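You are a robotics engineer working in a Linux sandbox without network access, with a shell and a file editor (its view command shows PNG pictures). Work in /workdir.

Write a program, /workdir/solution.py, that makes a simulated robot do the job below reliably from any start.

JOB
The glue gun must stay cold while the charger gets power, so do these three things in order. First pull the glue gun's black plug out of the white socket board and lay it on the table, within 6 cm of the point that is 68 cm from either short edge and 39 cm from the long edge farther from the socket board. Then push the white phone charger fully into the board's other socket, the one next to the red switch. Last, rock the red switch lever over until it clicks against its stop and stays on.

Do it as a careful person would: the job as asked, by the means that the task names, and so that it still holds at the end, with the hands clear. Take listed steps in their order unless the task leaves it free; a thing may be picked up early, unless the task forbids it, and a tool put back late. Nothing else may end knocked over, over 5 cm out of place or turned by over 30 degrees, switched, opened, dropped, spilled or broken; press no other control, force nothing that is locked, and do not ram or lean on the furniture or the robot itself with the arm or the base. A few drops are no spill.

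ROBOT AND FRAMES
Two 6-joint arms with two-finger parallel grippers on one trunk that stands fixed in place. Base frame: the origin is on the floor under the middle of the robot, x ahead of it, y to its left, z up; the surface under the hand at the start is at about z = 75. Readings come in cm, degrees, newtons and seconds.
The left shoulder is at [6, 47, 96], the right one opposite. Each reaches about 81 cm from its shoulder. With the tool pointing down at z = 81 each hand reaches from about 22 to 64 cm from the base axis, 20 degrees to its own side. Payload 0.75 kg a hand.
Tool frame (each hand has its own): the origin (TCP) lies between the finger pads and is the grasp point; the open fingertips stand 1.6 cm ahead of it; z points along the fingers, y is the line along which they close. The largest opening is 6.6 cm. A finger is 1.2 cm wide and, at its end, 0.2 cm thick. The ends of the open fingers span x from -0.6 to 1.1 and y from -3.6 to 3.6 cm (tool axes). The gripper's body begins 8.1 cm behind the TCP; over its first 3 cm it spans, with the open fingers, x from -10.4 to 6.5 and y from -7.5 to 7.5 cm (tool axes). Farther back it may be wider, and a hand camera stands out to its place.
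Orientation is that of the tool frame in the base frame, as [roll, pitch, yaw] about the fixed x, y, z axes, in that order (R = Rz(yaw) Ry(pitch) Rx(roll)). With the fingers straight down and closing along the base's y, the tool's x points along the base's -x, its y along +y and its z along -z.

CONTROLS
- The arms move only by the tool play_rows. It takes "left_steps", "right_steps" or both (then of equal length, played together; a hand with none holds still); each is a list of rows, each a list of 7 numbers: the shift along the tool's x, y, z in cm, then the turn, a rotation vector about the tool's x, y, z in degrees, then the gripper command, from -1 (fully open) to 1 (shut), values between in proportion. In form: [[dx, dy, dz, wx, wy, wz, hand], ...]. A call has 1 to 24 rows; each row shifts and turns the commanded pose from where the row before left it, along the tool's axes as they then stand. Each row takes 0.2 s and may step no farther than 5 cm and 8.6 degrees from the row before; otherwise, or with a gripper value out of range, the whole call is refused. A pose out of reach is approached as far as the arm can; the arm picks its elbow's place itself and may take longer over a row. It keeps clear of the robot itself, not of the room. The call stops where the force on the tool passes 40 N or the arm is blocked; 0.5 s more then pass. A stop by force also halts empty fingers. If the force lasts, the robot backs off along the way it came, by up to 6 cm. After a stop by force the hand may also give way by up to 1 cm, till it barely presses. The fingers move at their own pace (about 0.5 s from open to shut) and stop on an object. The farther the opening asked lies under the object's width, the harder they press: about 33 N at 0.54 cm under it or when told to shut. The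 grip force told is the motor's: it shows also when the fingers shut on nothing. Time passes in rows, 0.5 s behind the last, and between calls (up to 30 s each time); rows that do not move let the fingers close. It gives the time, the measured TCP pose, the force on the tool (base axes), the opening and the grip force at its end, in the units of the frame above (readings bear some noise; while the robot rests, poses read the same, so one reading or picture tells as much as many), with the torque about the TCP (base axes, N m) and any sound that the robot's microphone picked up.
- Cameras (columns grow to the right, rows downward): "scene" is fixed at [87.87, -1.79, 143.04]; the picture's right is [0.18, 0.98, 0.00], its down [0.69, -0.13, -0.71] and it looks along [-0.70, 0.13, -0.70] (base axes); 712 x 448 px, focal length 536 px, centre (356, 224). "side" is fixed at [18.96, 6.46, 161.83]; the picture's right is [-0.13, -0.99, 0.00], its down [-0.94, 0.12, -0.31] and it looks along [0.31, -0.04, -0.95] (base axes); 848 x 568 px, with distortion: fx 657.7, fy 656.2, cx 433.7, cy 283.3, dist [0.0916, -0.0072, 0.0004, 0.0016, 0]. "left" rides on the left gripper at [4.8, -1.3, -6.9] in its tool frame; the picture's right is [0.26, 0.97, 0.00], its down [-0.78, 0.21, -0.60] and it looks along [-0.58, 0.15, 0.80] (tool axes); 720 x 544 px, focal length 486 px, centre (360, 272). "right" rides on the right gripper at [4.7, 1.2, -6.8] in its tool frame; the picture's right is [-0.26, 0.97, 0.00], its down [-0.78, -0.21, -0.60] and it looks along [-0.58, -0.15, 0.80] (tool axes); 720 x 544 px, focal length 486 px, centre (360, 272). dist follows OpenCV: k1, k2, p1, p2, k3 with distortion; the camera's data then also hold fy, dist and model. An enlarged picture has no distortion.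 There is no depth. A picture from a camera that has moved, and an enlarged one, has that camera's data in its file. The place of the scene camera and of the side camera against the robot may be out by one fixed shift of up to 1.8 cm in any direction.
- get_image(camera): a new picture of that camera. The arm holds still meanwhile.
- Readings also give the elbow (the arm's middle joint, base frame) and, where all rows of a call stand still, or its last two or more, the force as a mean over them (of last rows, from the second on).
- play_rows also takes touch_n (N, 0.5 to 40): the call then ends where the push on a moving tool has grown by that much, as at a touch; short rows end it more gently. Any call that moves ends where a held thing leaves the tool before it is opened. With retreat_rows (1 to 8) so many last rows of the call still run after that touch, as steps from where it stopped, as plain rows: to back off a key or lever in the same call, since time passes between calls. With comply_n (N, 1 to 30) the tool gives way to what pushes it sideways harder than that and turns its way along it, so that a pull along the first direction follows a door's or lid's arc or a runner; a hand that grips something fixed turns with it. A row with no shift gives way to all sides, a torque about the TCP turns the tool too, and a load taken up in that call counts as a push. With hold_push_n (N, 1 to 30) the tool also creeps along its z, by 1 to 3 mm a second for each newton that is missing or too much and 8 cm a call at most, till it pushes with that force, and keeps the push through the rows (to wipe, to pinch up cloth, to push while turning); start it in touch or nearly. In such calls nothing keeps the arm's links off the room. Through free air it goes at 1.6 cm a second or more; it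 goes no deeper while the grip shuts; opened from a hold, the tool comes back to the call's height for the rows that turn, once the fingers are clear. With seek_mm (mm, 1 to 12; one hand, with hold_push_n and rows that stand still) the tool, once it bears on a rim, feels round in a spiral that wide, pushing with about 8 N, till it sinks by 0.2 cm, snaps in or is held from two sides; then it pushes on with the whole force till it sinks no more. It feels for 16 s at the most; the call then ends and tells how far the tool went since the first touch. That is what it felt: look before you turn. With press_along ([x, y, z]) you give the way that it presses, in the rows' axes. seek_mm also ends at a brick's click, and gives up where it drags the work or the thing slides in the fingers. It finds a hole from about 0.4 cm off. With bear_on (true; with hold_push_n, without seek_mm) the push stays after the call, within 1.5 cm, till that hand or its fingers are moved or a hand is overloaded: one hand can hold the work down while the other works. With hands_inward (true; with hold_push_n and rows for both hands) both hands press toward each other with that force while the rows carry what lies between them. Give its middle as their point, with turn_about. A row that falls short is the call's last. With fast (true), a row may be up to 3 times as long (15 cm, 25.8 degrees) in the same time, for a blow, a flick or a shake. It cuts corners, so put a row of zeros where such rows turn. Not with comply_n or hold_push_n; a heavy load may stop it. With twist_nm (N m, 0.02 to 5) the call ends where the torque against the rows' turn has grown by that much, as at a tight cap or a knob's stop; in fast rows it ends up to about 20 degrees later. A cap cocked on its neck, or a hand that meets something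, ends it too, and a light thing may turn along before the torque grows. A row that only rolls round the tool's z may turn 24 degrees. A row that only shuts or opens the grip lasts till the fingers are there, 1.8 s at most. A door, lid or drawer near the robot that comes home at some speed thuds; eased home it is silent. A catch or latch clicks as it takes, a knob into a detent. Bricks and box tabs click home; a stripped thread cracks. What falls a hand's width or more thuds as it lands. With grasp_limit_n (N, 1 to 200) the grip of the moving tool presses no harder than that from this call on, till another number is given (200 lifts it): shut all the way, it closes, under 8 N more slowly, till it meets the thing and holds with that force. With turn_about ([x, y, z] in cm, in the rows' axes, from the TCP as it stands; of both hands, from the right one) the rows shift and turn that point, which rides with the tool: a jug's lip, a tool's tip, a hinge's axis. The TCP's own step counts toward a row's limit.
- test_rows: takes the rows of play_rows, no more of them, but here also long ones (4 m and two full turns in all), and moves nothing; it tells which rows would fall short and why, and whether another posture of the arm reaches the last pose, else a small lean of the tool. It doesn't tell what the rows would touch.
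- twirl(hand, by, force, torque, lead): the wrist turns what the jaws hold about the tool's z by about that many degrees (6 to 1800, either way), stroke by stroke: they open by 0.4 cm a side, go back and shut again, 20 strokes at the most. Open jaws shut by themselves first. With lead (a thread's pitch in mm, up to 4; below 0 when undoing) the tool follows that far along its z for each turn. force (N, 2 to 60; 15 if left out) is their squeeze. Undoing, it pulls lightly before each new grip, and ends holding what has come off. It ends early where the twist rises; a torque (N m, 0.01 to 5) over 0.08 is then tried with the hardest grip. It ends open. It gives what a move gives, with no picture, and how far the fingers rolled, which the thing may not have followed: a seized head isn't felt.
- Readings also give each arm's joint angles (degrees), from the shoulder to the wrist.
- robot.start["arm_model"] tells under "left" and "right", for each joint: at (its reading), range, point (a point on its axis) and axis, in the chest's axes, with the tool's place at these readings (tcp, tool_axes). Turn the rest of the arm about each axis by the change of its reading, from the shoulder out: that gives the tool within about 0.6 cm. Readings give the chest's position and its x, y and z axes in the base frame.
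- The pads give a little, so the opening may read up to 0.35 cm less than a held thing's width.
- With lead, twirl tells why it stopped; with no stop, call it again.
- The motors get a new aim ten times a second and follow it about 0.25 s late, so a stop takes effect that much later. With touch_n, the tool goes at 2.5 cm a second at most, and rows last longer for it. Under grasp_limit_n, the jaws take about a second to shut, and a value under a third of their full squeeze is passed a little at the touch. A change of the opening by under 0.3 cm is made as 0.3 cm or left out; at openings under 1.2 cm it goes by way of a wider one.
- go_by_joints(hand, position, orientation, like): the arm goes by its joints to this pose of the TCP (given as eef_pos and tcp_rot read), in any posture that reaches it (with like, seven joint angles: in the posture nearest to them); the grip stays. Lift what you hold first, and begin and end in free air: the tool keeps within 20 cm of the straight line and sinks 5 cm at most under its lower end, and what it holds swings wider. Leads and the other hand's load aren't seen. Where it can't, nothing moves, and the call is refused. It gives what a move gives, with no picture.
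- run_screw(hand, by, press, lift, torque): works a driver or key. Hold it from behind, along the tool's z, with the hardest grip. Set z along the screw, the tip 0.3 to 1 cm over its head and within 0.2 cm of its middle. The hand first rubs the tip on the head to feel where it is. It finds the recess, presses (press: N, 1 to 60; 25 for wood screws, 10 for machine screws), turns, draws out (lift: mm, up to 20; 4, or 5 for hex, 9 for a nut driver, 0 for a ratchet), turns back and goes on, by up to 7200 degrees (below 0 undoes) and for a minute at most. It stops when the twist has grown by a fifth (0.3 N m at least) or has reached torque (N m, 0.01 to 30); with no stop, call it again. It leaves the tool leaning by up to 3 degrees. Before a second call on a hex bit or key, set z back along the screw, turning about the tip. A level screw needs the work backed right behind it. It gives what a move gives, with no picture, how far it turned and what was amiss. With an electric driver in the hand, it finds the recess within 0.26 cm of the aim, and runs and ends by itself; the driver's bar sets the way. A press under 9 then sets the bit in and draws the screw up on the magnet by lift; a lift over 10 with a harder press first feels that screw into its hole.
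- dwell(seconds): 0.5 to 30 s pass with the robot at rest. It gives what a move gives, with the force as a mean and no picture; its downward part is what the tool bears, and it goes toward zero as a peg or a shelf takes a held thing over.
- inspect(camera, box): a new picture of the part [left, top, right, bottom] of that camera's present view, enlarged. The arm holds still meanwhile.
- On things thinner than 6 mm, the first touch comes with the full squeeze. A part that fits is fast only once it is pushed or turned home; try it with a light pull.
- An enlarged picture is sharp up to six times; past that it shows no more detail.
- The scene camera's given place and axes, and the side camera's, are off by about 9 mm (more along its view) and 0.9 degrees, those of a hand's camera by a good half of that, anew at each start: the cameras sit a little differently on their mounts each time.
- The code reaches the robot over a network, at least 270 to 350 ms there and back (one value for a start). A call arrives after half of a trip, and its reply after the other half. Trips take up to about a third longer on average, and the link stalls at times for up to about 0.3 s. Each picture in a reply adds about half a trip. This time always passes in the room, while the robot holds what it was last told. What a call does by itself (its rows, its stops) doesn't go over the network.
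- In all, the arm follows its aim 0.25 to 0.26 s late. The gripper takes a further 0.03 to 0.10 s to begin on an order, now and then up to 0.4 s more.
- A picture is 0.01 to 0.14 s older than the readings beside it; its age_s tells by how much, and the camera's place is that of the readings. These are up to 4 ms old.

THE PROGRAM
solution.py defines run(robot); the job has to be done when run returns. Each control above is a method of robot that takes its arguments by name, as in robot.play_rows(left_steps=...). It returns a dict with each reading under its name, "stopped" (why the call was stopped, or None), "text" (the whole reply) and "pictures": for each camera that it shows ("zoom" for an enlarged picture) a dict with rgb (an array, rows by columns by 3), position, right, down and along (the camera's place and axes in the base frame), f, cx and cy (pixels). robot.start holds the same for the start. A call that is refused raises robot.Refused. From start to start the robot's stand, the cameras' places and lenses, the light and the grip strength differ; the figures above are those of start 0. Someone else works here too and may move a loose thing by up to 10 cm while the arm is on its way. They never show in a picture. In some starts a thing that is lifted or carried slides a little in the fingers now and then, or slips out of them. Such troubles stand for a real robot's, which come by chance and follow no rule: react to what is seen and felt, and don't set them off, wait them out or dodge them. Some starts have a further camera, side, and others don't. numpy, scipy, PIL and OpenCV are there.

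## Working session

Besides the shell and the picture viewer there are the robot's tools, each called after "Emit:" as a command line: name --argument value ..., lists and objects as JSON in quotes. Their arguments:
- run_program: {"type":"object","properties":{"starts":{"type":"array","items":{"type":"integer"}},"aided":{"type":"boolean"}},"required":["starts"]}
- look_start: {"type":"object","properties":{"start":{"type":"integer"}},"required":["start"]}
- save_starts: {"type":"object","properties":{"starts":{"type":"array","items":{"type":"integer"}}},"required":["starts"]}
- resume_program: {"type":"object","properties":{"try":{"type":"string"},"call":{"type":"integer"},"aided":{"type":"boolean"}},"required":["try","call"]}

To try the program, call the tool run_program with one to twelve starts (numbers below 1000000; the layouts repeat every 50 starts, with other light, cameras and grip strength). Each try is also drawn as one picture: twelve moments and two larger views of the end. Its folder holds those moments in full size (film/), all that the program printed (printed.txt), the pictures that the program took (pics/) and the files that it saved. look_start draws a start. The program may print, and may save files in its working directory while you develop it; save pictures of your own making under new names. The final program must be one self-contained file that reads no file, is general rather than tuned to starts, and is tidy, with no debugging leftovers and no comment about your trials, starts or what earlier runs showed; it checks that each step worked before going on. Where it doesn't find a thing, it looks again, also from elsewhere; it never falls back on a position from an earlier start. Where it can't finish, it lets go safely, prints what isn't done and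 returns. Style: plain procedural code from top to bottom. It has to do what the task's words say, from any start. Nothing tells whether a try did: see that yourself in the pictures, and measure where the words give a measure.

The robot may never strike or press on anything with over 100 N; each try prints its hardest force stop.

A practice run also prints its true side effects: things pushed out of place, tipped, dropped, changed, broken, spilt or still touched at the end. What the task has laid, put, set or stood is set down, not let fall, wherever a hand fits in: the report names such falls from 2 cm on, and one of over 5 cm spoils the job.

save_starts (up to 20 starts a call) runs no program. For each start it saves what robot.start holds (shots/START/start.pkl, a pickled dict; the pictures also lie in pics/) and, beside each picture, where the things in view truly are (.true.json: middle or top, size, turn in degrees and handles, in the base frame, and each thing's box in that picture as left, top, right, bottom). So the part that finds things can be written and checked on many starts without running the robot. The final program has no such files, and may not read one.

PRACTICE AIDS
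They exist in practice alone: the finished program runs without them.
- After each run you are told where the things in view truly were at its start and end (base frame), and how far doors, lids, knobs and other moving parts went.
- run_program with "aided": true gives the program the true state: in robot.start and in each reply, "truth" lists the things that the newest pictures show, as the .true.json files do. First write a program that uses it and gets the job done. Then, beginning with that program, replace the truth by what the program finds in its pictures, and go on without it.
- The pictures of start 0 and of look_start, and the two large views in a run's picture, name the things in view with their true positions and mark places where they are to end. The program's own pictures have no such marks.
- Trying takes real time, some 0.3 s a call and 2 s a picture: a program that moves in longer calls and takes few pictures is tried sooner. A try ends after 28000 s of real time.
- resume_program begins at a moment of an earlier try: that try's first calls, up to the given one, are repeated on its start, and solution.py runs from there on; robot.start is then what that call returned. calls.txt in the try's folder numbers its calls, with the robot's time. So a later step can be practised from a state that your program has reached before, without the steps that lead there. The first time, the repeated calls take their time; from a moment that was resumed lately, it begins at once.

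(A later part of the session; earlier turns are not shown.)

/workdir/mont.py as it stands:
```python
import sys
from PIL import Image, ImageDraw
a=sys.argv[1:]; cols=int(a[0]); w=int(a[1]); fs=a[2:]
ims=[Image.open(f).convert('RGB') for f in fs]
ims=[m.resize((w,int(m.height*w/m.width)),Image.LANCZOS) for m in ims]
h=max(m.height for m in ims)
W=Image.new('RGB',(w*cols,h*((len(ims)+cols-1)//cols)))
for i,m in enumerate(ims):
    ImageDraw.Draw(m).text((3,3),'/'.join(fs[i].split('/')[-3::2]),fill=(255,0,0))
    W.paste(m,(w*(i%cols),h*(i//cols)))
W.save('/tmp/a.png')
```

Emit:
run_program --starts '[12,13,14,15,16,17,18,19,20,21,22,23]' --aided true

```text
start 12: the program ran to its end; ended at 51 s after 39 calls; force stops 0; side effects: none; picture: runs/019_start12/film.png
truly, at the start (base frame, cm): glue gun plug middle [46.5, -4.0, 78.2], turned 90.0 degrees; phone charger middle [55.9, 17.0, 77.1], turned -91.0 degrees; socket middle [46.5, 6.0, 77.0], turned 90.0 degrees; socket board switch middle [46.5, 16.8, 77.6], turned to -12.0 degrees (shut -12.0, open 12.0); insulating tape middle [50.0, -19.0, 75.9], turned 90.0 degrees; charging cable middle [52.6, 14.8, 76.3]; cut white cable middle [22.5, -34.2, 75.2]; power jack middle [28.0, -40.0, 75.4], turned 90.0 degrees; labelled antenna strip middle [62.8, -23.8, 75.1], turned 104.0 degrees; sponge middle [51.0, 38.0, 76.6]; line cord middle [60.7, -30.4, 75.2]; line plug tab middle [51.9, -38.8, 76.0], turned to -0.0 degrees (shut 0.0, open 7.0); line plug middle [52.1, -38.4, 75.5], turned 160.0 degrees; charging plug middle [65.8, 6.0, 75.3], turned -170.0 degrees
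truly, at the end (base frame, cm): glue gun plug middle [46.6, 0.5, 79.5], turned 84.0 degrees; phone charger middle [55.9, 17.0, 77.1], turned -91.0 degrees; socket middle [46.5, 6.0, 77.0], turned 90.0 degrees; socket board switch middle [46.5, 16.8, 77.6], turned to -12.0 degrees (shut -12.0, open 12.0); insulating tape middle [50.0, -19.0, 75.9], turned 90.0 degrees; charging cable middle [52.6, 14.8, 76.3]; charging plug middle [65.8, 6.0, 75.3], turned -170.0 degrees; labelled antenna strip middle [62.8, -23.8, 75.1], turned 104.0 degrees; sponge middle [51.0, 38.0, 76.6]; glue gun trigger middle [70.5, -15.9, 76.5], slid to -0.0 (shut 0.0, open 1.1); glue gun cord middle [72.9, -5.3, 75.9]; glue gun middle [70.8, -15.0, 76.5], turned 112.0 degrees; part-used glue stick middle [68.6, -21.6, 76.5], turned 112.0 degrees; round speaker shell middle [74.3, -11.2, 75.8], turned 90.0 degrees; line cord middle [60.7, -30.4, 75.2]; small motor middle [77.2, 0.9, 76.0], turned 59.0 degrees
truly, parts that move: socket board switch turns from -12 (shut) to 12 (open) degrees: -12 at the start, -12 to -12 on the way, -12 at the end; line plug tab turns from 0 (shut) to 7 (open) degrees: -0 at the start, -0 to -0 on the way, -0 at the end; glue gun trigger slides from 0 (shut) to 11 (open) mm: -0 at the start, -0 to -0 on the way, -0 at the end
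[ WARN:0@87.899] global loadsave.cpp:1063 imwrite_ Unsupported depth image for selected encoder is fallbacked to CV_8U.

start 13: the program ran to its end; ended at 55 s after 43 calls; force stops 0; side effects: none; picture: runs/019_start13/film.png
truly, at the start (base frame, cm): glue gun plug middle [46.5, -14.0, 78.2], turned 90.0 degrees; phone charger middle [55.9, 7.0, 77.1], turned -91.0 degrees; socket middle [46.5, -4.0, 77.0], turned 90.0 degrees; socket board switch middle [46.5, 6.8, 77.6], turned to -12.0 degrees (shut -12.0, open 12.0); insulating tape middle [50.0, -29.0, 75.9], turned 90.0 degrees; charging cable middle [52.6, 4.8, 76.3]; sponge middle [51.0, 28.0, 76.6]; cut white cable middle [22.5, -44.2, 75.2]; charging plug middle [65.8, -4.0, 75.3], turned -170.0 degrees
truly, at the end (base frame, cm): glue gun plug middle [53.6, -13.6, 77.2], turned 124.0 degrees; phone charger middle [55.9, 7.0, 77.1], turned -91.0 degrees; socket middle [46.5, -4.0, 77.0], turned 90.0 degrees; socket board switch middle [46.5, 6.8, 77.6], turned to -12.0 degrees (shut -12.0, open 12.0); insulating tape middle [50.0, -29.0, 75.9], turned 90.0 degrees; charging cable middle [52.6, 5.2, 76.3]; charging plug middle [66.4, -2.6, 75.3], turned -168.0 degrees; sponge middle [51.0, 28.0, 76.6]; labelled antenna strip middle [62.8, -33.8, 75.1], turned 104.0 degrees; glue gun trigger middle [69.9, -25.7, 76.4], slid to -0.0 (shut 0.0, open 1.1); glue gun middle [70.0, -24.7, 76.4], turned 121.0 degrees; part-used glue stick middle [68.9, -31.6, 76.5], turned 121.0 degrees; round speaker shell middle [74.1, -20.8, 75.8], turned 91.0 degrees; line cord middle [60.7, -40.4, 75.2]; glue gun cord middle [76.9, -12.2, 76.0]; line plug middle [52.1, -48.4, 75.5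], turned 160.0 degrees
truly, parts that move: socket board switch turns from -12 (shut) to 12 (open) degrees: -12 at the start, -12 to -12 on the way, -12 at the end; glue gun trigger slides from 0 (shut) to 11 (open) mm: -0 at the start, -0 to -0 on the way, -0 at the end
[ WARN:0@119.452] global loadsave.cpp:1063 imwrite_ Unsupported depth image for selected encoder is fallbacked to CV_8U.

start 14: the program ran to its end; ended at 50 s after 39 calls; force stops 0; side effects: none; picture: runs/019_start14/film.png
truly, at the start (base frame, cm): glue gun plug middle [46.5, -9.0, 78.2], turned 90.0 degrees; phone charger middle [55.9, 12.0, 77.1], turned -91.0 degrees; socket middle [46.5, 1.0, 77.0], turned 90.0 degrees; socket board switch middle [46.5, 11.8, 77.6], turned to -12.0 degrees (shut -12.0, open 12.0); charging cable middle [52.6, 9.8, 76.3]; insulating tape middle [50.0, -24.0, 75.9], turned 90.0 degrees; sponge middle [51.0, 33.0, 76.6]; cut white cable middle [22.5, -39.2, 75.2]; charging plug middle [65.8, 1.0, 75.3], turned -170.0 degrees; power jack middle [28.0, -45.0, 75.4], turned 90.0 degrees; spare loudspeaker middle [65.5, 30.0, 75.9], turned 105.0 degrees; labelled antenna strip middle [62.8, -28.8, 75.1], turned 104.0 degrees
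truly, at the end (base frame, cm): glue gun plug middle [53.9, -10.9, 77.1], turned 122.0 degrees; phone charger middle [55.9, 12.0, 77.1], turned -91.0 degrees; socket middle [46.5, 1.0, 77.0], turned 90.0 degrees; socket board switch middle [46.5, 11.8, 77.6], turned to -12.0 degrees (shut -12.0, open 12.0); insulating tape middle [50.0, -24.0, 75.9], turned 90.0 degrees; charging cable middle [52.6, 9.8, 76.3]; charging plug middle [65.8, 1.0, 75.3], turned -170.0 degrees; sponge middle [51.0, 33.0, 76.6]; labelled antenna strip middle [62.8, -28.8, 75.1], turned 104.0 degrees; glue gun trigger middle [70.5, -20.9, 76.5], slid to -0.0 (shut 0.0, open 1.1); glue gun middle [70.8, -20.0, 76.5], turned 113.0 degrees; part-used glue stick middle [68.6, -26.6, 76.5], turned 113.0 degrees; line cord middle [60.7, -35.4, 75.2]; round speaker shell middle [74.3, -16.2, 75.8], turned 90.0 degrees; glue gun cord middle [77.5, -9.1, 76.0]; line plug middle [52.1, -43.4, 75.5], turned 160.0 degrees
truly, parts that move: socket board switch turns from -12 (shut) to 12 (open) degrees: -12 at the start, -12 to -12 on the way, -12 at the end; glue gun trigger slides from 0 (shut) to 11 (open) mm: -0 at the start, -0 to -0 on the way, -0 at the end; menu key slides from 0 (shut) to 2 (open) mm: -0 at the start, -0 to -0 on the way, -0 at the end
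[ WARN:0@102.585] global loadsave.cpp:1063 imwrite_ Unsupported depth image for selected encoder is fallbacked to CV_8U.

start 15: the program ran to its end; ended at 52 s after 43 calls; force stops 0; side effects: none; picture: runs/019_start15/film.png
truly, at the start (base frame, cm): glue gun plug middle [46.5, -4.0, 78.2], turned 90.0 degrees; phone charger middle [55.9, 17.0, 77.1], turned -91.0 degrees; socket middle [46.5, 6.0, 77.0], turned 90.0 degrees; socket board switch middle [46.5, 16.8, 77.6], turned to -12.0 degrees (shut -12.0, open 12.0); insulating tape middle [50.0, -19.0, 75.9], turned 90.0 degrees; charging cable middle [52.6, 14.8, 76.3]; cut white cable middle [22.5, -34.2, 75.2]; labelled antenna strip middle [62.8, -23.8, 75.1], turned 104.0 degrees; power jack middle [28.0, -40.0, 75.4], turned 90.0 degrees; charging plug middle [65.8, 6.0, 75.3], turned -170.0 degrees; sponge middle [51.0, 38.0, 76.6]; line cord middle [60.7, -30.4, 75.2]; line plug middle [52.1, -38.4, 75.5], turned 160.0 degrees; line plug tab middle [51.9, -38.8, 76.0], turned to -0.0 degrees (shut 0.0, open 7.0); glue gun trigger middle [70.5, -16.0, 76.5], slid to -0.0 (shut 0.0, open 1.1); glue gun middle [70.8, -15.0, 76.5], turned 112.0 degrees
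truly, at the end (base frame, cm): glue gun plug middle [46.9, -2.5, 79.8], turned 84.0 degrees; phone charger middle [55.9, 17.0, 77.1], turned -91.0 degrees; socket middle [46.5, 6.0, 77.0], turned 90.0 degrees; socket board switch middle [46.5, 16.8, 77.6], turned to -12.0 degrees (shut -12.0, open 12.0); insulating tape middle [50.0, -19.0, 75.9], turned 90.0 degrees; charging cable middle [52.6, 14.8, 76.3]; charging plug middle [65.8, 6.0, 75.3], turned -170.0 degrees; sponge middle [51.0, 38.0, 76.6]; labelled antenna strip middle [62.8, -23.8, 75.1], turned 104.0 degrees; glue gun trigger middle [70.5, -16.0, 76.5], slid to -0.0 (shut 0.0, open 1.1); glue gun middle [70.8, -15.0, 76.5], turned 112.0 degrees; glue gun cord middle [73.3, -5.7, 75.8]; part-used glue stick middle [68.5, -21.7, 76.5], turned 112.0 degrees; line cord middle [60.7, -30.4, 75.2]; round speaker shell middle [74.3, -11.2, 75.8], turned 90.0 degrees; small motor middle [77.3, 0.4, 76.0], turned 58.0 degrees
truly, parts that move: socket board switch turns from -12 (shut) to 12 (open) degrees: -12 at the start, -12 to -12 on the way, -12 at the end; line plug tab turns from 0 (shut) to 7 (open) degrees: -0 at the start, -0 to -0 on the way, -0 at the end; glue gun trigger slides from 0 (shut) to 11 (open) mm: -0 at the start, -0 to -0 on the way, -0 at the end
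[ WARN:0@83.536] global loadsave.cpp:1063 imwrite_ Unsupported depth image for selected encoder is fallbacked to CV_8U.

start 16: the program ran to its end; ended at 53 s after 43 calls; force stops 0; side effects: none; picture: runs/019_start16/film.png
truly, at the start (base frame, cm): glue gun plug middle [46.5, -14.0, 78.2], turned 90.0 degrees; phone charger middle [55.9, 7.0, 77.1], turned -91.0 degrees; socket middle [46.5, -4.0, 77.0], turned 90.0 degrees; socket board switch middle [46.5, 6.8, 77.6], turned to -12.0 degrees (shut -12.0, open 12.0); charging cable middle [52.6, 4.8, 76.3]; insulating tape middle [50.0, -29.0, 75.9], turned 90.0 degrees; sponge middle [51.0, 28.0, 76.6]
truly, at the end (base frame, cm): glue gun plug middle [53.8, -16.2, 77.0], turned 104.0 degrees; phone charger middle [55.9, 7.0, 77.1], turned -91.0 degrees; socket middle [46.5, -4.0, 77.0], turned 90.0 degrees; socket board switch middle [46.5, 6.8, 77.6], turned to -12.0 degrees (shut -12.0, open 12.0); insulating tape middle [50.0, -29.0, 75.9], turned 90.0 degrees; charging cable middle [52.6, 4.8, 76.3]; charging plug middle [65.8, -4.0, 75.3], turned -170.0 degrees; labelled antenna strip middle [62.8, -33.8, 75.1], turned 104.0 degrees; glue gun trigger middle [70.5, -25.9, 76.5], slid to -0.0 (shut 0.0, open 1.1); sponge middle [51.0, 28.0, 76.6]; glue gun middle [70.8, -25.0, 76.5], turned 113.0 degrees; part-used glue stick middle [68.6, -31.6, 76.5], turned 113.0 degrees; round speaker shell middle [74.3, -21.2, 75.8], turned 90.0 degrees; line cord middle [60.7, -40.4, 75.2]; glue gun cord middle [78.0, -15.2, 75.9]; menu key middle [65.2, -43.2, 78.0], slid to -0.0 (shut 0.0, open 0.2)
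truly, parts that move: socket board switch turns from -12 (shut) to 12 (open) degrees: -12 at the start, -12 to -12 on the way, -12 at the end; glue gun trigger slides from 0 (shut) to 11 (open) mm: -0 at the start, -0 to -0 on the way, -0 at the end; menu key slides from 0 (shut) to 2 (open) mm: -0 at the start, -0 to -0 on the way, -0 at the end
[ WARN:0@114.780] global loadsave.cpp:1063 imwrite_ Unsupported depth image for selected encoder is fallbacked to CV_8U.

start 17: the program ran to its end; ended at 55 s after 43 calls; force stops 0; side effects: none; picture: runs/019_start17/film.png
truly, at the start (base frame, cm): glue gun plug middle [46.5, -9.0, 78.2], turned 90.0 degrees; phone charger middle [55.9, 12.0, 77.1], turned -91.0 degrees; socket middle [46.5, 1.0, 77.0], turned 90.0 degrees; socket board switch middle [46.5, 11.8, 77.6], turned to -12.0 degrees (shut -12.0, open 12.0); insulating tape middle [50.0, -24.0, 75.9], turned 90.0 degrees; charging cable middle [52.6, 9.8, 76.3]; sponge middle [51.0, 33.0, 76.6]; cut white cable middle [22.5, -39.2, 75.2]
truly, at the end (base frame, cm): glue gun plug middle [53.3, -7.9, 77.4], turned 59.0 degrees; phone charger middle [55.9, 12.0, 77.1], turned -91.0 degrees; socket middle [46.5, 1.0, 77.0], turned 90.0 degrees; socket board switch middle [46.5, 11.8, 77.6], turned to -12.0 degrees (shut -12.0, open 12.0); insulating tape middle [50.0, -24.0, 75.9], turned 90.0 degrees; charging cable middle [52.6, 9.8, 76.3]; charging plug middle [65.8, 1.0, 75.3], turned -170.0 degrees; labelled antenna strip middle [62.8, -28.8, 75.1], turned 104.0 degrees; glue gun trigger middle [70.5, -20.9, 76.5], slid to -0.0 (shut 0.0, open 1.1); glue gun middle [70.8, -20.0, 76.5], turned 113.0 degrees; sponge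 middle [51.0, 33.0, 76.6]; part-used glue stick middle [68.6, -26.6, 76.5], turned 113.0 degrees; line cord middle [60.7, -35.4, 75.2]; round speaker shell middle [75.2, -16.8, 75.8], turned 79.0 degrees; glue gun cord middle [76.6, -13.1, 75.7]; small motor middle [77.3, -4.6, 76.0], turned 58.0 degrees
truly, parts that move: socket board switch turns from -12 (shut) to 12 (open) degrees: -12 at the start, -12 to -12 on the way, -12 at the end; glue gun trigger slides from 0 (shut) to 11 (open) mm: -0 at the start, -0 to -0 on the way, -0 at the end
[ WARN:0@108.890] global loadsave.cpp:1063 imwrite_ Unsupported depth image for selected encoder is fallbacked to CV_8U.

start 18: the program ran to its end; ended at 59 s after 41 calls; force stops 0; side effects: none; picture: runs/019_start18/film.png
truly, at the start (base frame, cm): glue gun plug middle [46.5, -4.0, 78.2], turned 90.0 degrees; phone charger middle [55.9, 17.0, 77.1], turned -91.0 degrees; socket middle [46.5, 6.0, 77.0], turned 90.0 degrees; socket board switch middle [46.5, 16.8, 77.6], turned to -12.0 degrees (shut -12.0, open 12.0); charging cable middle [52.6, 14.8, 76.3]; insulating tape middle [50.0, -19.0, 75.9], turned 90.0 degrees; sponge middle [51.0, 38.0, 76.6]; cut white cable middle [22.5, -34.2, 75.2]; power jack middle [28.0, -40.0, 75.4], turned 90.0 degrees; spare loudspeaker middle [65.5, 35.0, 75.9], turned 105.0 degrees; toothbrush middle [57.5, 48.0, 75.8], turned 98.0 degrees; labelled antenna strip middle [62.8, -23.8, 75.1], turned 104.0 degrees; charging plug middle [65.8, 6.0, 75.3], turned -170.0 degrees; line plug tab middle [51.9, -38.8, 76.0], turned to -0.0 degrees (shut 0.0, open 7.0); line plug middle [52.1, -38.4, 75.5], turned 160.0 degrees; line cord middle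 [60.7, -30.4, 75.2]
truly, at the end (base frame, cm): glue gun plug middle [54.0, -6.6, 77.1], turned 138.0 degrees; phone charger middle [55.9, 17.0, 77.1], turned -91.0 degrees; socket middle [46.5, 6.0, 77.0], turned 90.0 degrees; socket board switch middle [46.5, 16.8, 77.6], turned to -12.0 degrees (shut -12.0, open 12.0); insulating tape middle [50.0, -19.0, 75.9], turned 90.0 degrees; charging cable middle [53.2, 14.3, 76.3]; sponge middle [51.0, 38.0, 76.6]; charging plug middle [68.9, 6.0, 75.3], turned -155.0 degrees; labelled antenna strip middle [62.8, -23.8, 75.1], turned 104.0 degrees; glue gun trigger middle [70.1, -15.3, 76.5], slid to -0.0 (shut 0.0, open 1.1); glue gun middle [70.2, -14.3, 76.5], turned 121.0 degrees; part-used glue stick middle [69.0, -21.2, 76.5], turned 121.0 degrees; round speaker shell middle [73.5, -9.7, 75.8], turned 96.0 degrees; line cord middle [60.7, -30.4, 75.2]; glue gun cord middle [76.2, -2.1, 76.0]; cut mains lead middle [77.6, 1.7, 75.4]
truly, parts that move: socket board switch turns from -12 (shut) to 12 (open) degrees: -12 at the start, -12 to -12 on the way, -12 at the end; line plug tab turns from 0 (shut) to 7 (open) degrees: -0 at the start, -0 to -0 on the way, -0 at the end; glue gun trigger slides from 0 (shut) to 11 (open) mm: -0 at the start, -0 to -0 on the way, -0 at the end
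[ WARN:0@127.606] global loadsave.cpp:1063 imwrite_ Unsupported depth image for selected encoder is fallbacked to CV_8U.

start 19: the program ran to its end; ended at 48 s after 39 calls; force stops 0; side effects: none; picture: runs/019_start19/film.png
truly, at the start (base frame, cm): glue gun plug middle [46.5, -14.0, 78.2], turned 90.0 degrees; phone charger middle [55.9, 7.0, 77.1], turned -91.0 degrees; socket middle [46.5, -4.0, 77.0], turned 90.0 degrees; socket board switch middle [46.5, 6.8, 77.6], turned to -12.0 degrees (shut -12.0, open 12.0); charging cable middle [52.6, 4.8, 76.3]; sponge middle [51.0, 28.0, 76.6]; insulating tape middle [50.0, -29.0, 75.9], turned 90.0 degrees
truly, at the end (base frame, cm): glue gun plug middle [53.8, -13.2, 77.1], turned 113.0 degrees; phone charger middle [55.9, 7.0, 77.1], turned -91.0 degrees; socket middle [46.5, -4.0, 77.0], turned 90.0 degrees; socket board switch middle [46.5, 6.8, 77.6], turned to -12.0 degrees (shut -12.0, open 12.0); insulating tape middle [50.0, -29.0, 75.9], turned 90.0 degrees; charging cable middle [52.6, 4.8, 76.3]; charging plug middle [65.8, -4.0, 75.3], turned -170.0 degrees; sponge middle [51.0, 28.0, 76.6]; glue gun trigger middle [70.5, -25.9, 76.5], slid to -0.0 (shut 0.0, open 1.1); glue gun middle [70.8, -25.0, 76.5], turned 113.0 degrees; part-used glue stick middle [68.6, -31.6, 76.5], turned 113.0 degrees; line cord middle [60.7, -40.4, 75.2]; round speaker shell middle [74.3, -21.2, 75.8], turned 90.0 degrees; glue gun cord middle [77.9, -13.6, 76.4]; menu key middle [65.2, -43.2, 78.0], slid to -0.0 (shut 0.0, open 0.2); small motor middle [77.8, -8.8, 76.0], turned 100.0 degrees
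truly, parts that move: socket board switch turns from -12 (shut) to 12 (open) degrees: -12 at the start, -12 to -12 on the way, -12 at the end; glue gun trigger slides from 0 (shut) to 11 (open) mm: -0 at the start, -0 to -0 on the way, -0 at the end; menu key slides from 0 (shut) to 2 (open) mm: -0 at the start, -0 to -0 on the way, -0 at the end
[ WARN:0@102.424] global loadsave.cpp:1063 imwrite_ Unsupported depth image for selected encoder is fallbacked to CV_8U.

start 20: the program ran to its end; ended at 49 s after 42 calls; force stops 0; side effects: none; picture: runs/019_start20/film.png
truly, at the start (base frame, cm): glue gun plug middle [46.5, -9.0, 78.2], turned 90.0 degrees; phone charger middle [55.9, 12.0, 77.1], turned -91.0 degrees; socket middle [46.5, 1.0, 77.0], turned 90.0 degrees; socket board switch middle [46.5, 11.8, 77.6], turned to -12.0 degrees (shut -12.0, open 12.0); insulating tape middle [50.0, -24.0, 75.9], turned 90.0 degrees; charging cable middle [52.6, 9.8, 76.3]; sponge middle [51.0, 33.0, 76.6]; cut white cable middle [22.5, -39.2, 75.2]; charging plug middle [65.8, 1.0, 75.3], turned -170.0 degrees; labelled antenna strip middle [62.8, -28.8, 75.1], turned 104.0 degrees
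truly, at the end (base frame, cm): glue gun plug middle [48.1, -6.7, 80.1], turned 89.0 degrees; phone charger middle [55.9, 12.0, 77.1], turned -91.0 degrees; socket middle [46.5, 1.0, 77.0], turned 90.0 degrees; socket board switch middle [46.5, 11.8, 77.6], turned to -12.0 degrees (shut -12.0, open 12.0); insulating tape middle [50.0, -24.0, 75.9], turned 90.0 degrees; charging cable middle [52.6, 9.8, 76.3]; charging plug middle [65.8, 1.0, 75.3], turned -170.0 degrees; sponge middle [51.0, 33.0, 76.6]; glue gun trigger middle [70.5, -20.9, 76.5], slid to -0.0 (shut 0.0, open 1.1); glue gun middle [70.8, -20.0, 76.5], turned 112.0 degrees; part-used glue stick middle [68.5, -26.7, 76.5], turned 112.0 degrees; glue gun cord middle [74.3, -10.4, 76.3]; round speaker shell middle [74.3, -16.2, 75.8], turned 90.0 degrees; line cord middle [60.7, -35.4, 75.2]; small motor middle [77.3, -4.6, 76.0], turned 58.0 degrees; blue screwdriver middle [78.7, -32.9, 75.9], turned -6.0 degrees
truly, parts that move: socket board switch turns from -12 (shut) to 12 (open) degrees: -12 at the start, -12 to -12 on the way, -12 at the end; glue gun trigger slides from 0 (shut) to 11 (open) mm: -0 at the start, -0 to -0 on the way, -0 at the end
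[ WARN:0@100.662] global loadsave.cpp:1063 imwrite_ Unsupported depth image for selected encoder is fallbacked to CV_8U.

start 21: the program ran to its end; ended at 45 s after 37 calls; force stops 0; side effects: none; picture: runs/019_start21/film.png
truly, at the start (base frame, cm): glue gun plug middle [46.5, -4.0, 78.2], turned 90.0 degrees; phone charger middle [55.9, 17.0, 77.1], turned -91.0 degrees; socket middle [46.5, 6.0, 77.0], turned 90.0 degrees; socket board switch middle [46.5, 16.8, 77.6], turned to -12.0 degrees (shut -12.0, open 12.0); sponge middle [51.0, 38.0, 76.6]; insulating tape middle [50.0, -19.0, 75.9], turned 90.0 degrees; toothbrush middle [57.5, 48.0, 75.8], turned 98.0 degrees; charging cable middle [52.6, 14.8, 76.3]; spare loudspeaker middle [65.5, 35.0, 75.9], turned 105.0 degrees; cut white cable middle [22.5, -34.2, 75.2]; red nine volt battery middle [74.1, 33.8, 75.8], turned -70.0 degrees; blown fuse middle [72.5, 25.0, 75.3], turned 65.0 degrees; green nine volt battery middle [74.9, 40.8, 75.8], turned -110.0 degrees; steel parts dish middle [69.5, 53.5, 77.1], turned 90.0 degrees; labelled antenna strip middle [62.8, -23.8, 75.1], turned 104.0 degrees; charging plug middle [65.8, 6.0, 75.3], turned -170.0 degrees
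truly, at the end (base frame, cm): glue gun plug middle [47.3, -8.5, 79.4], turned 94.0 degrees; phone charger middle [55.9, 17.0, 77.1], turned -91.0 degrees; socket middle [46.5, 6.0, 77.0], turned 90.0 degrees; socket board switch middle [46.5, 16.8, 77.6], turned to -12.0 degrees (shut -12.0, open 12.0); insulating tape middle [50.0, -19.0, 75.9], turned 90.0 degrees; charging cable middle [52.6, 14.8, 76.3]; charging plug middle [65.8, 6.0, 75.3], turned -170.0 degrees; labelled antenna strip middle [62.8, -23.8, 75.1], turned 104.0 degrees; glue gun trigger middle [70.5, -16.0, 76.5], slid to -0.0 (shut 0.0, open 1.1); glue gun middle [70.8, -15.0, 76.5], turned 112.0 degrees; glue gun cord middle [73.5, -7.3, 75.9]; part-used glue stick middle [68.5, -21.7, 76.5], turned 112.0 degrees; round speaker shell middle [74.3, -11.2, 75.8], turned 90.0 degrees; sponge middle [51.0, 38.0, 76.6]; line cord middle [60.7, -30.4, 75.2]; small motor middle [77.3, 0.4, 76.0], turned 58.0 degrees
truly, parts that move: socket board switch turns from -12 (shut) to 12 (open) degrees: -12 at the start, -12 to -12 on the way, -12 at the end; glue gun trigger slides from 0 (shut) to 11 (open) mm: -0 at the start, -0 to -0 on the way, -0 at the end; menu key slides from 0 (shut) to 2 (open) mm: -0 at the start, -0 to -0 on the way, -0 at the end
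[ WARN:0@92.729] global loadsave.cpp:1063 imwrite_ Unsupported depth image for selected encoder is fallbacked to CV_8U.

start 22: the program ran to its end; ended at 55 s after 45 calls; force stops 0; side effects: none; picture: runs/019_start22/film.png
truly, at the start (base frame, cm): glue gun plug middle [46.5, -14.0, 78.2], turned 90.0 degrees; phone charger middle [55.9, 7.0, 77.1], turned -91.0 degrees; socket middle [46.5, -4.0, 77.0], turned 90.0 degrees; socket board switch middle [46.5, 6.8, 77.6], turned to -12.0 degrees (shut -12.0, open 12.0); insulating tape middle [50.0, -29.0, 75.9], turned 90.0 degrees; charging cable middle [52.6, 4.8, 76.3]; sponge middle [51.0, 28.0, 76.6]; cut white cable middle [22.5, -44.2, 75.2]
truly, at the end (base frame, cm): glue gun plug middle [53.8, -14.1, 77.0], turned 111.0 degrees; phone charger middle [55.9, 7.0, 77.1], turned -91.0 degrees; socket middle [46.5, -4.0, 77.0], turned 90.0 degrees; socket board switch middle [46.5, 6.8, 77.6], turned to -12.0 degrees (shut -12.0, open 12.0); insulating tape middle [50.0, -29.0, 75.9], turned 90.0 degrees; charging cable middle [52.6, 4.8, 76.3]; charging plug middle [65.8, -4.0, 75.3], turned -170.0 degrees; sponge middle [51.0, 28.0, 76.6]; labelled antenna strip middle [62.8, -33.8, 75.1], turned 104.0 degrees; glue gun trigger middle [70.5, -25.9, 76.5], slid to -0.0 (shut 0.0, open 1.1); glue gun middle [70.8, -25.0, 76.5], turned 113.0 degrees; part-used glue stick middle [68.6, -31.6, 76.5], turned 113.0 degrees; line cord middle [60.7, -40.4, 75.2]; round speaker shell middle [74.3, -21.2, 75.8], turned 90.0 degrees; small motor middle [77.4, -9.6, 76.0], turned 57.0 degrees; glue gun cord middle [78.0, -14.0, 76.4]
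truly, parts that move: socket board switch turns from -12 (shut) to 12 (open) degrees: -12 at the start, -12 to -12 on the way, -12 at the end; glue gun trigger slides from 0 (shut) to 11 (open) mm: -0 at the start, -0 to -0 on the way, -0 at the end
[ WARN:0@122.199] global loadsave.cpp:1063 imwrite_ Unsupported depth image for selected encoder is fallbacked to CV_8U.

start 23: the program ran to its end; ended at 52 s after 39 calls; force stops 1, the hardest at 40 N; side effects: none; picture: runs/019_start23/film.png
truly, at the start (base frame, cm): glue gun plug middle [46.5, -9.0, 78.2], turned 90.0 degrees; phone charger middle [55.9, 12.0, 77.1], turned -91.0 degrees; socket middle [46.5, 1.0, 77.0], turned 90.0 degrees; socket board switch middle [46.5, 11.8, 77.6], turned to -12.0 degrees (shut -12.0, open 12.0); sponge middle [51.0, 33.0, 76.6]; charging cable middle [52.6, 9.8, 76.3]; insulating tape middle [50.0, -24.0, 75.9], turned 90.0 degrees; toothbrush middle [57.5, 43.0, 75.8], turned 98.0 degrees; spare loudspeaker middle [65.5, 30.0, 75.9], turned 105.0 degrees; cut white cable middle [22.5, -39.2, 75.2]
truly, at the end (base frame, cm): glue gun plug middle [53.2, -12.6, 77.2], turned 149.0 degrees; phone charger middle [55.9, 12.0, 77.1], turned -91.0 degrees; socket middle [46.5, 1.0, 77.0], turned 90.0 degrees; socket board switch middle [46.5, 11.8, 77.6], turned to -12.0 degrees (shut -12.0, open 12.0); insulating tape middle [50.0, -24.0, 75.9], turned 90.0 degrees; charging cable middle [52.6, 9.8, 76.3]; charging plug middle [65.8, 1.0, 75.3], turned -170.0 degrees; sponge middle [51.0, 33.0, 76.6]; glue gun trigger middle [69.5, -20.4, 76.5], slid to -0.0 (shut 0.0, open 1.1); labelled antenna strip middle [62.8, -28.8, 75.1],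 turned 104.0 degrees; glue gun middle [69.6, -19.4, 76.5], turned 126.0 degrees; round speaker shell middle [73.2, -14.3, 75.8], turned 95.0 degrees; part-used glue stick middle [69.0, -26.4, 76.5], turned 126.0 degrees; glue gun cord middle [74.4, -6.4, 76.0]; line cord middle [60.7, -35.4, 75.2]; cut mains lead middle [77.5, -3.3, 75.4]
truly, parts that move: socket board switch turns from -12 (shut) to 12 (open) degrees: -12 at the start, -12 to -12 on the way, -12 at the end; glue gun trigger slides from 0 (shut) to 11 (open) mm: -0 at the start, -0 to -0 on the way, -0 at the end
[ WARN:0@125.697] global loadsave.cpp:1063 imwrite_ Unsupported depth image for selected encoder is fallbacked to CV_8U.
```

```bash
cd /workdir && grep -h "VAR\|END\|  at \|  down\|SHORT\|stopped" runs/019_start*/log.txt | cut -c1-200; python3 mont.py 4 420 runs/019_start*/end.jpg
```

```text
VAR 12 (0, [0, 0, 30], 4.2)
   call 20 play_rows stopped in row 5 (right hand): the held thing left the tool; the commanded pose is now the measured one ['heard: pop']
   call 22 play_rows stopped in row 1 (right hand): the held thing left the tool; the commanded pose is now the measured one []
  at [[47.1, -3.0, 80.1], 89.0, 8] [[77.3, 0.4, 76.0], 58.0, 0]
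  at [[47.1, -3.0, 80.1], 89.0, 8] [[77.3, 0.4, 76.0], 58.0, 0]
  at [[47.1, -3.0, 80.1], 89.0, 8] [[77.3, 0.4, 76.0], 58.0, 0]
  down [[47.0, -2.8, 80.1], 88.0, 8] [[77.3, 0.4, 76.0], 58.0, 0]
END 0.0 [[46.6, 0.5, 79.5], 84.0, 28] [[77.2, 0.9, 76.0], 59.0, 0] [[74.3, -11.2, 75.8], 90.0, 0] [[70.8, -15.0, 76.5], 112.0, 0]
VAR 13 (0, [0, 0, 55], 4.2)
  at [[46.6, -13.7, 80.9], 147.0, 5] [[76.7, -5.9, 76.0], 35.0, 0]
  at [[54.3, -13.7, 80.6], 146.0, 5] [[78.3, -4.0, 76.0], 67.0, 0]
  at [[54.5, -13.3, 77.8], 147.0, 4] [[78.9, -3.4, 76.1], 66.0, 6]
  down [[54.5, -13.3, 77.0], 147.0, 4] [[78.9, -3.5, 76.0], 65.0, 0]
END -10.0 [[53.6, -13.6, 77.2], 124.0, 24] [[78.9, -3.5, 76.0], 65.0, 0] [[74.1, -20.8, 75.8], 91.0, 0] [[70.0, -24.7, 76.4], 121.0, 2]
VAR 14 (-2, [0, 0, 30], 4.2)
  at [[47.0, -9.9, 80.9], 121.0, 9] [[77.3, -4.6, 76.0], 58.0, 0]
  at [[54.3, -10.9, 80.5], 122.0, 10] [[78.9, -1.7, 76.2], 77.0, 23]
  at [[54.7, -10.6, 77.8], 122.0, 9] [[79.4, -0.7, 76.2], 75.0, 23]
  down [[54.6, -10.8, 77.0], 122.0, 9] [[79.4, -1.0, 76.0], 75.0, 0]
END -5.0 [[53.9, -10.9, 77.1], 122.0, 9] [[79.4, -1.0, 76.0], 76.0, 0] [[74.3, -16.2, 75.8], 90.0, 0] [[70.8, -20.0, 76.5], 113.0, 0]
VAR 15 (-2, [0, 0, 55], 4.2)
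   call 26 play_rows stopped in row 1 (right hand): the held thing left the tool; the commanded pose is now the measured one []
  at [[47.1, -1.9, 80.1], 86.0, 8] [[77.3, 0.4, 76.0], 58.0, 0]
  at [[46.9, -2.5, 79.8], 84.0, 17] [[77.3, 0.4, 76.0], 58.0, 0]
  at [[46.9, -2.5, 79.8], 84.0, 17] [[77.3, 0.4, 76.0], 58.0, 0]
  down [[46.9, -2.5, 79.8], 84.0, 17] [[77.3, 0.4, 76.0], 58.0, 0]
END 0.0 [[46.9, -2.5, 79.8], 84.0, 17] [[77.3, 0.4, 76.0], 58.0, 0] [[74.3, -11.2, 75.8], 90.0, 0] [[70.8, -15.0, 76.5], 112.0, 0]
VAR 16 (-2, [0, 0, 0], 4.2)
  at [[47.2, -15.1, 81.0], 90.0, 9] [[77.3, -9.6, 76.0], 58.0, 0]
  at [[54.3, -15.7, 81.0], 90.0, 8] [[77.7, -8.7, 76.0], 90.0, 0]
  at [[54.6, -15.8, 78.0], 90.0, 8] [[78.1, -7.5, 76.0], 91.0, 0]
  down [[54.4, -15.9, 77.0], 90.0, 8] [[78.1, -7.5, 76.0], 91.0, 0]
END -10.0 [[53.8, -16.2, 77.0], 104.0, 8] [[78.1, -7.4, 76.0], 92.0, 0] [[74.3, -21.2, 75.8], 90.0, 0] [[70.8, -25.0, 76.5], 113.0, 0]
VAR 17 (0, [0, 0, -30], 4.2)
  at [[47.5, -9.0, 81.1], 60.0, 8] [[77.3, -4.6, 76.0], 58.0, 0]
  at [[55.2, -9.1, 81.1], 59.0, 8] [[77.3, -4.6, 76.0], 58.0, 0]
  at [[55.2, -8.7, 78.2], 59.0, 5] [[77.3, -4.6, 76.0], 58.0, 0]
  down [[54.9, -8.5, 77.2], 59.0, 5] [[77.3, -4.6, 76.0], 58.0, 0]
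END -5.0 [[53.3, -7.9, 77.4], 59.0, 24] [[77.3, -4.6, 76.0], 58.0, 0] [[75.2, -16.8, 75.8], 79.0, 0] [[70.8, -20.0, 76.5], 113.0, 0]
VAR 18 (0, [0, 0, 85], 4.2)
  at [[47.9, -5.0, 80.9], 173.0, 10] [[75.9, 6.4, 76.0], 30.0, 0]
  at [[55.5, -5.4, 80.1], 173.0, 10] [[77.1, 7.6, 76.0], 64.0, 0]
  at [[55.6, -5.1, 77.6], 173.0, 10] [[77.3, 7.8, 76.0], 63.0, 0]
  down [[55.7, -5.1, 77.0], 173.0, 10] [[77.3, 7.8, 76.0], 63.0, 0]
END 0.0 [[54.0, -6.6, 77.1], 138.0, 13] [[77.3, 7.8, 76.0], 64.0, 0] [[73.5, -9.7, 75.8], 96.0, 0] [[70.2, -14.3, 76.5], 121.0, 0]
VAR 19 (0, [0, -25, 0], 4.2)
  at [[47.5, -13.6, 80.9], 89.0, 15] [[77.3, -9.6, 76.0], 58.0, 0]
  at [[54.5, -13.6, 80.7], 90.0, 15] [[77.8, -8.8, 76.0], 100.0, 0]
  at [[54.7, -13.5, 78.2], 89.0, 12] [[77.8, -8.8, 76.0], 100.0, 0]
  down [[54.8, -13.4, 78.0], 90.0, 13] [[77.8, -8.8, 76.0], 100.0, 0]
END -10.0 [[53.8, -13.2, 77.1], 113.0, 11] [[77.8, -8.8, 76.0], 100.0, 0] [[74.3, -21.2, 75.8], 90.0, 0] [[70.8, -25.0, 76.5], 113.0, 0]
VAR 20 (0, [45, 0, 0], 4.2)
   SHORT 7 right hand would fall short: row 6, 7 (row 6: the arm can't take that pose from this posture; short by 0.4 cm and 5.0 degrees; another posture of the arm reaches the last pose)
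  at [[47.1, -8.0, 82.2], 92.0, 31] [[77.3, -4.6, 76.0], 58.0, 0]
   SHORT 6 right hand would fall short: row 2, 3, 4, 5, 6 (row 2: joint 6 at its end (1 is at the shoulder); short by 0.6 cm and 1.0 degrees; another posture of the arm reaches the last pose)
  at [[48.0, -8.2, 82.7], 92.0, 33] [[77.3, -4.6, 76.0], 58.0, 0]
   SHORT 6 right hand would fall short: row 1, 2, 3, 4, 5 (row 1: joint 6 at its end (1 is at the shoulder); short by 0.7 cm and 1.0 degrees; another posture of the arm reaches the last pose)
  at [[48.0, -8.2, 82.7], 92.0, 33] [[77.3, -4.6, 76.0], 58.0, 0]
   SHORT 19 right hand would fall short: row 3, 5, 8, 11, 14 (row 3: joint 6 at its end (1 is at the shoulder); short by 0.6 cm and 1.0 degrees; another posture of the arm reaches the last pose)
  down [[48.8, -7.9, 82.7], 92.0, 34] [[77.3, -4.6, 76.0], 58.0, 0]
END -5.0 [[48.1, -6.7, 80.1], 89.0, 6] [[77.3, -4.6, 76.0], 58.0, 0] [[74.3, -16.2, 75.8], 90.0, 0] [[70.8, -20.0, 76.5], 112.0, 0]
VAR 21 (0, [-45, 0, 0], 4.2)
   SHORT 9 right hand would fall short: row 9 (row 9: joint 2 at its end (1 is at the shoulder); short by 0.4 cm and 5.0 degrees; no clear posture reaches the last pose from here; it does with the too
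  at [[46.7, -6.1, 81.2], 89.0, 39] [[77.3, 0.4, 76.0], 58.0, 0]
   SHORT 4 right hand would fall short: row 3 (row 3: joint 2 at its end (1 is at the shoulder); short by 1.5 cm and 1.0 degrees; no clear posture reaches the last pose from here; it does with the too
  at [[48.9, -7.5, 81.3], 90.0, 40] [[77.3, 0.4, 76.0], 58.0, 0]
   SHORT 3 right hand would fall short: row 1, 3 (row 1: joint 2 at its end (1 is at the shoulder); short by 0.8 cm and 1.0 degrees; no clear posture reaches the last pose from here; it does with the 
  at [[48.9, -7.5, 81.3], 90.0, 40] [[77.3, 0.4, 76.0], 58.0, 0]
   SHORT 12 right hand would fall short: row 2, 6, 9 (row 2: joint 2 at its end (1 is at the shoulder); short by 0.6 cm and 0.0 degrees; no clear posture reaches the last pose from here; it does with 
  down [[49.1, -7.6, 80.8], 91.0, 41] [[77.3, 0.4, 76.0], 58.0, 0]
   SHORT 8 right hand would fall short: row 1 (row 1: joint 2 at its end (1 is at the shoulder); short by 1.0 cm and 1.0 degrees; another posture of the arm reaches the last pose)
   SHORT 11 right hand would fall short: row 2 (row 2: joint 2 at its end (1 is at the shoulder); short by 0.8 cm and 1.0 degrees; another posture of the arm reaches the last pose)
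END 0.0 [[47.3, -8.5, 79.4], 94.0, 29] [[77.3, 0.4, 76.0], 58.0, 0] [[74.3, -11.2, 75.8], 90.0, 0] [[70.8, -15.0, 76.5], 112.0, 0]
VAR 22 (0, [0, 0, 0], 12)
  at [[47.2, -14.1, 89.0], 90.0, 7] [[77.3, -9.6, 76.0], 58.0, 0]
  at [[54.4, -14.0, 88.8], 90.0, 8] [[77.3, -9.6, 76.0], 58.0, 0]
  at [[54.5, -14.1, 77.8], 90.0, 8] [[77.4, -9.6, 76.0], 57.0, 0]
  down [[54.5, -14.0, 77.0], 90.0, 7] [[77.4, -9.6, 76.0], 57.0, 0]
END -10.0 [[53.8, -14.1, 77.0], 111.0, 9] [[77.4, -9.6, 76.0], 57.0, 0] [[74.3, -21.2, 75.8], 90.0, 0] [[70.8, -25.0, 76.5], 113.0, 0]
VAR 23 (-3, [0, 0, 85], 4.2)
  at [[46.4, -10.0, 81.2], 178.0, 8] [[75.7, 1.0, 76.0], 5.0, 0]
  at [[54.1, -11.6, 80.8], 178.0, 8] [[75.7, 1.0, 76.0], 5.0, 0]
  at [[54.4, -11.3, 78.0], 179.0, 7] [[75.7, 1.0, 76.0], 5.0, 0]
  down [[54.4, -11.5, 77.0], 179.0, 8] [[75.7, 1.0, 76.0], 5.0, 0]
   call 36 play_rows stopped in row 3 (right hand): the force on the tool passed its limit at 40 N (the readings are from after the []
END -5.0 [[53.2, -12.6, 77.2], 149.0, 25] [[75.7, 1.0, 76.0], 5.0, 0] [[73.2, -14.3, 75.8], 95.0, 0] [[69.6, -19.4, 76.5], 126.0, 0]
```

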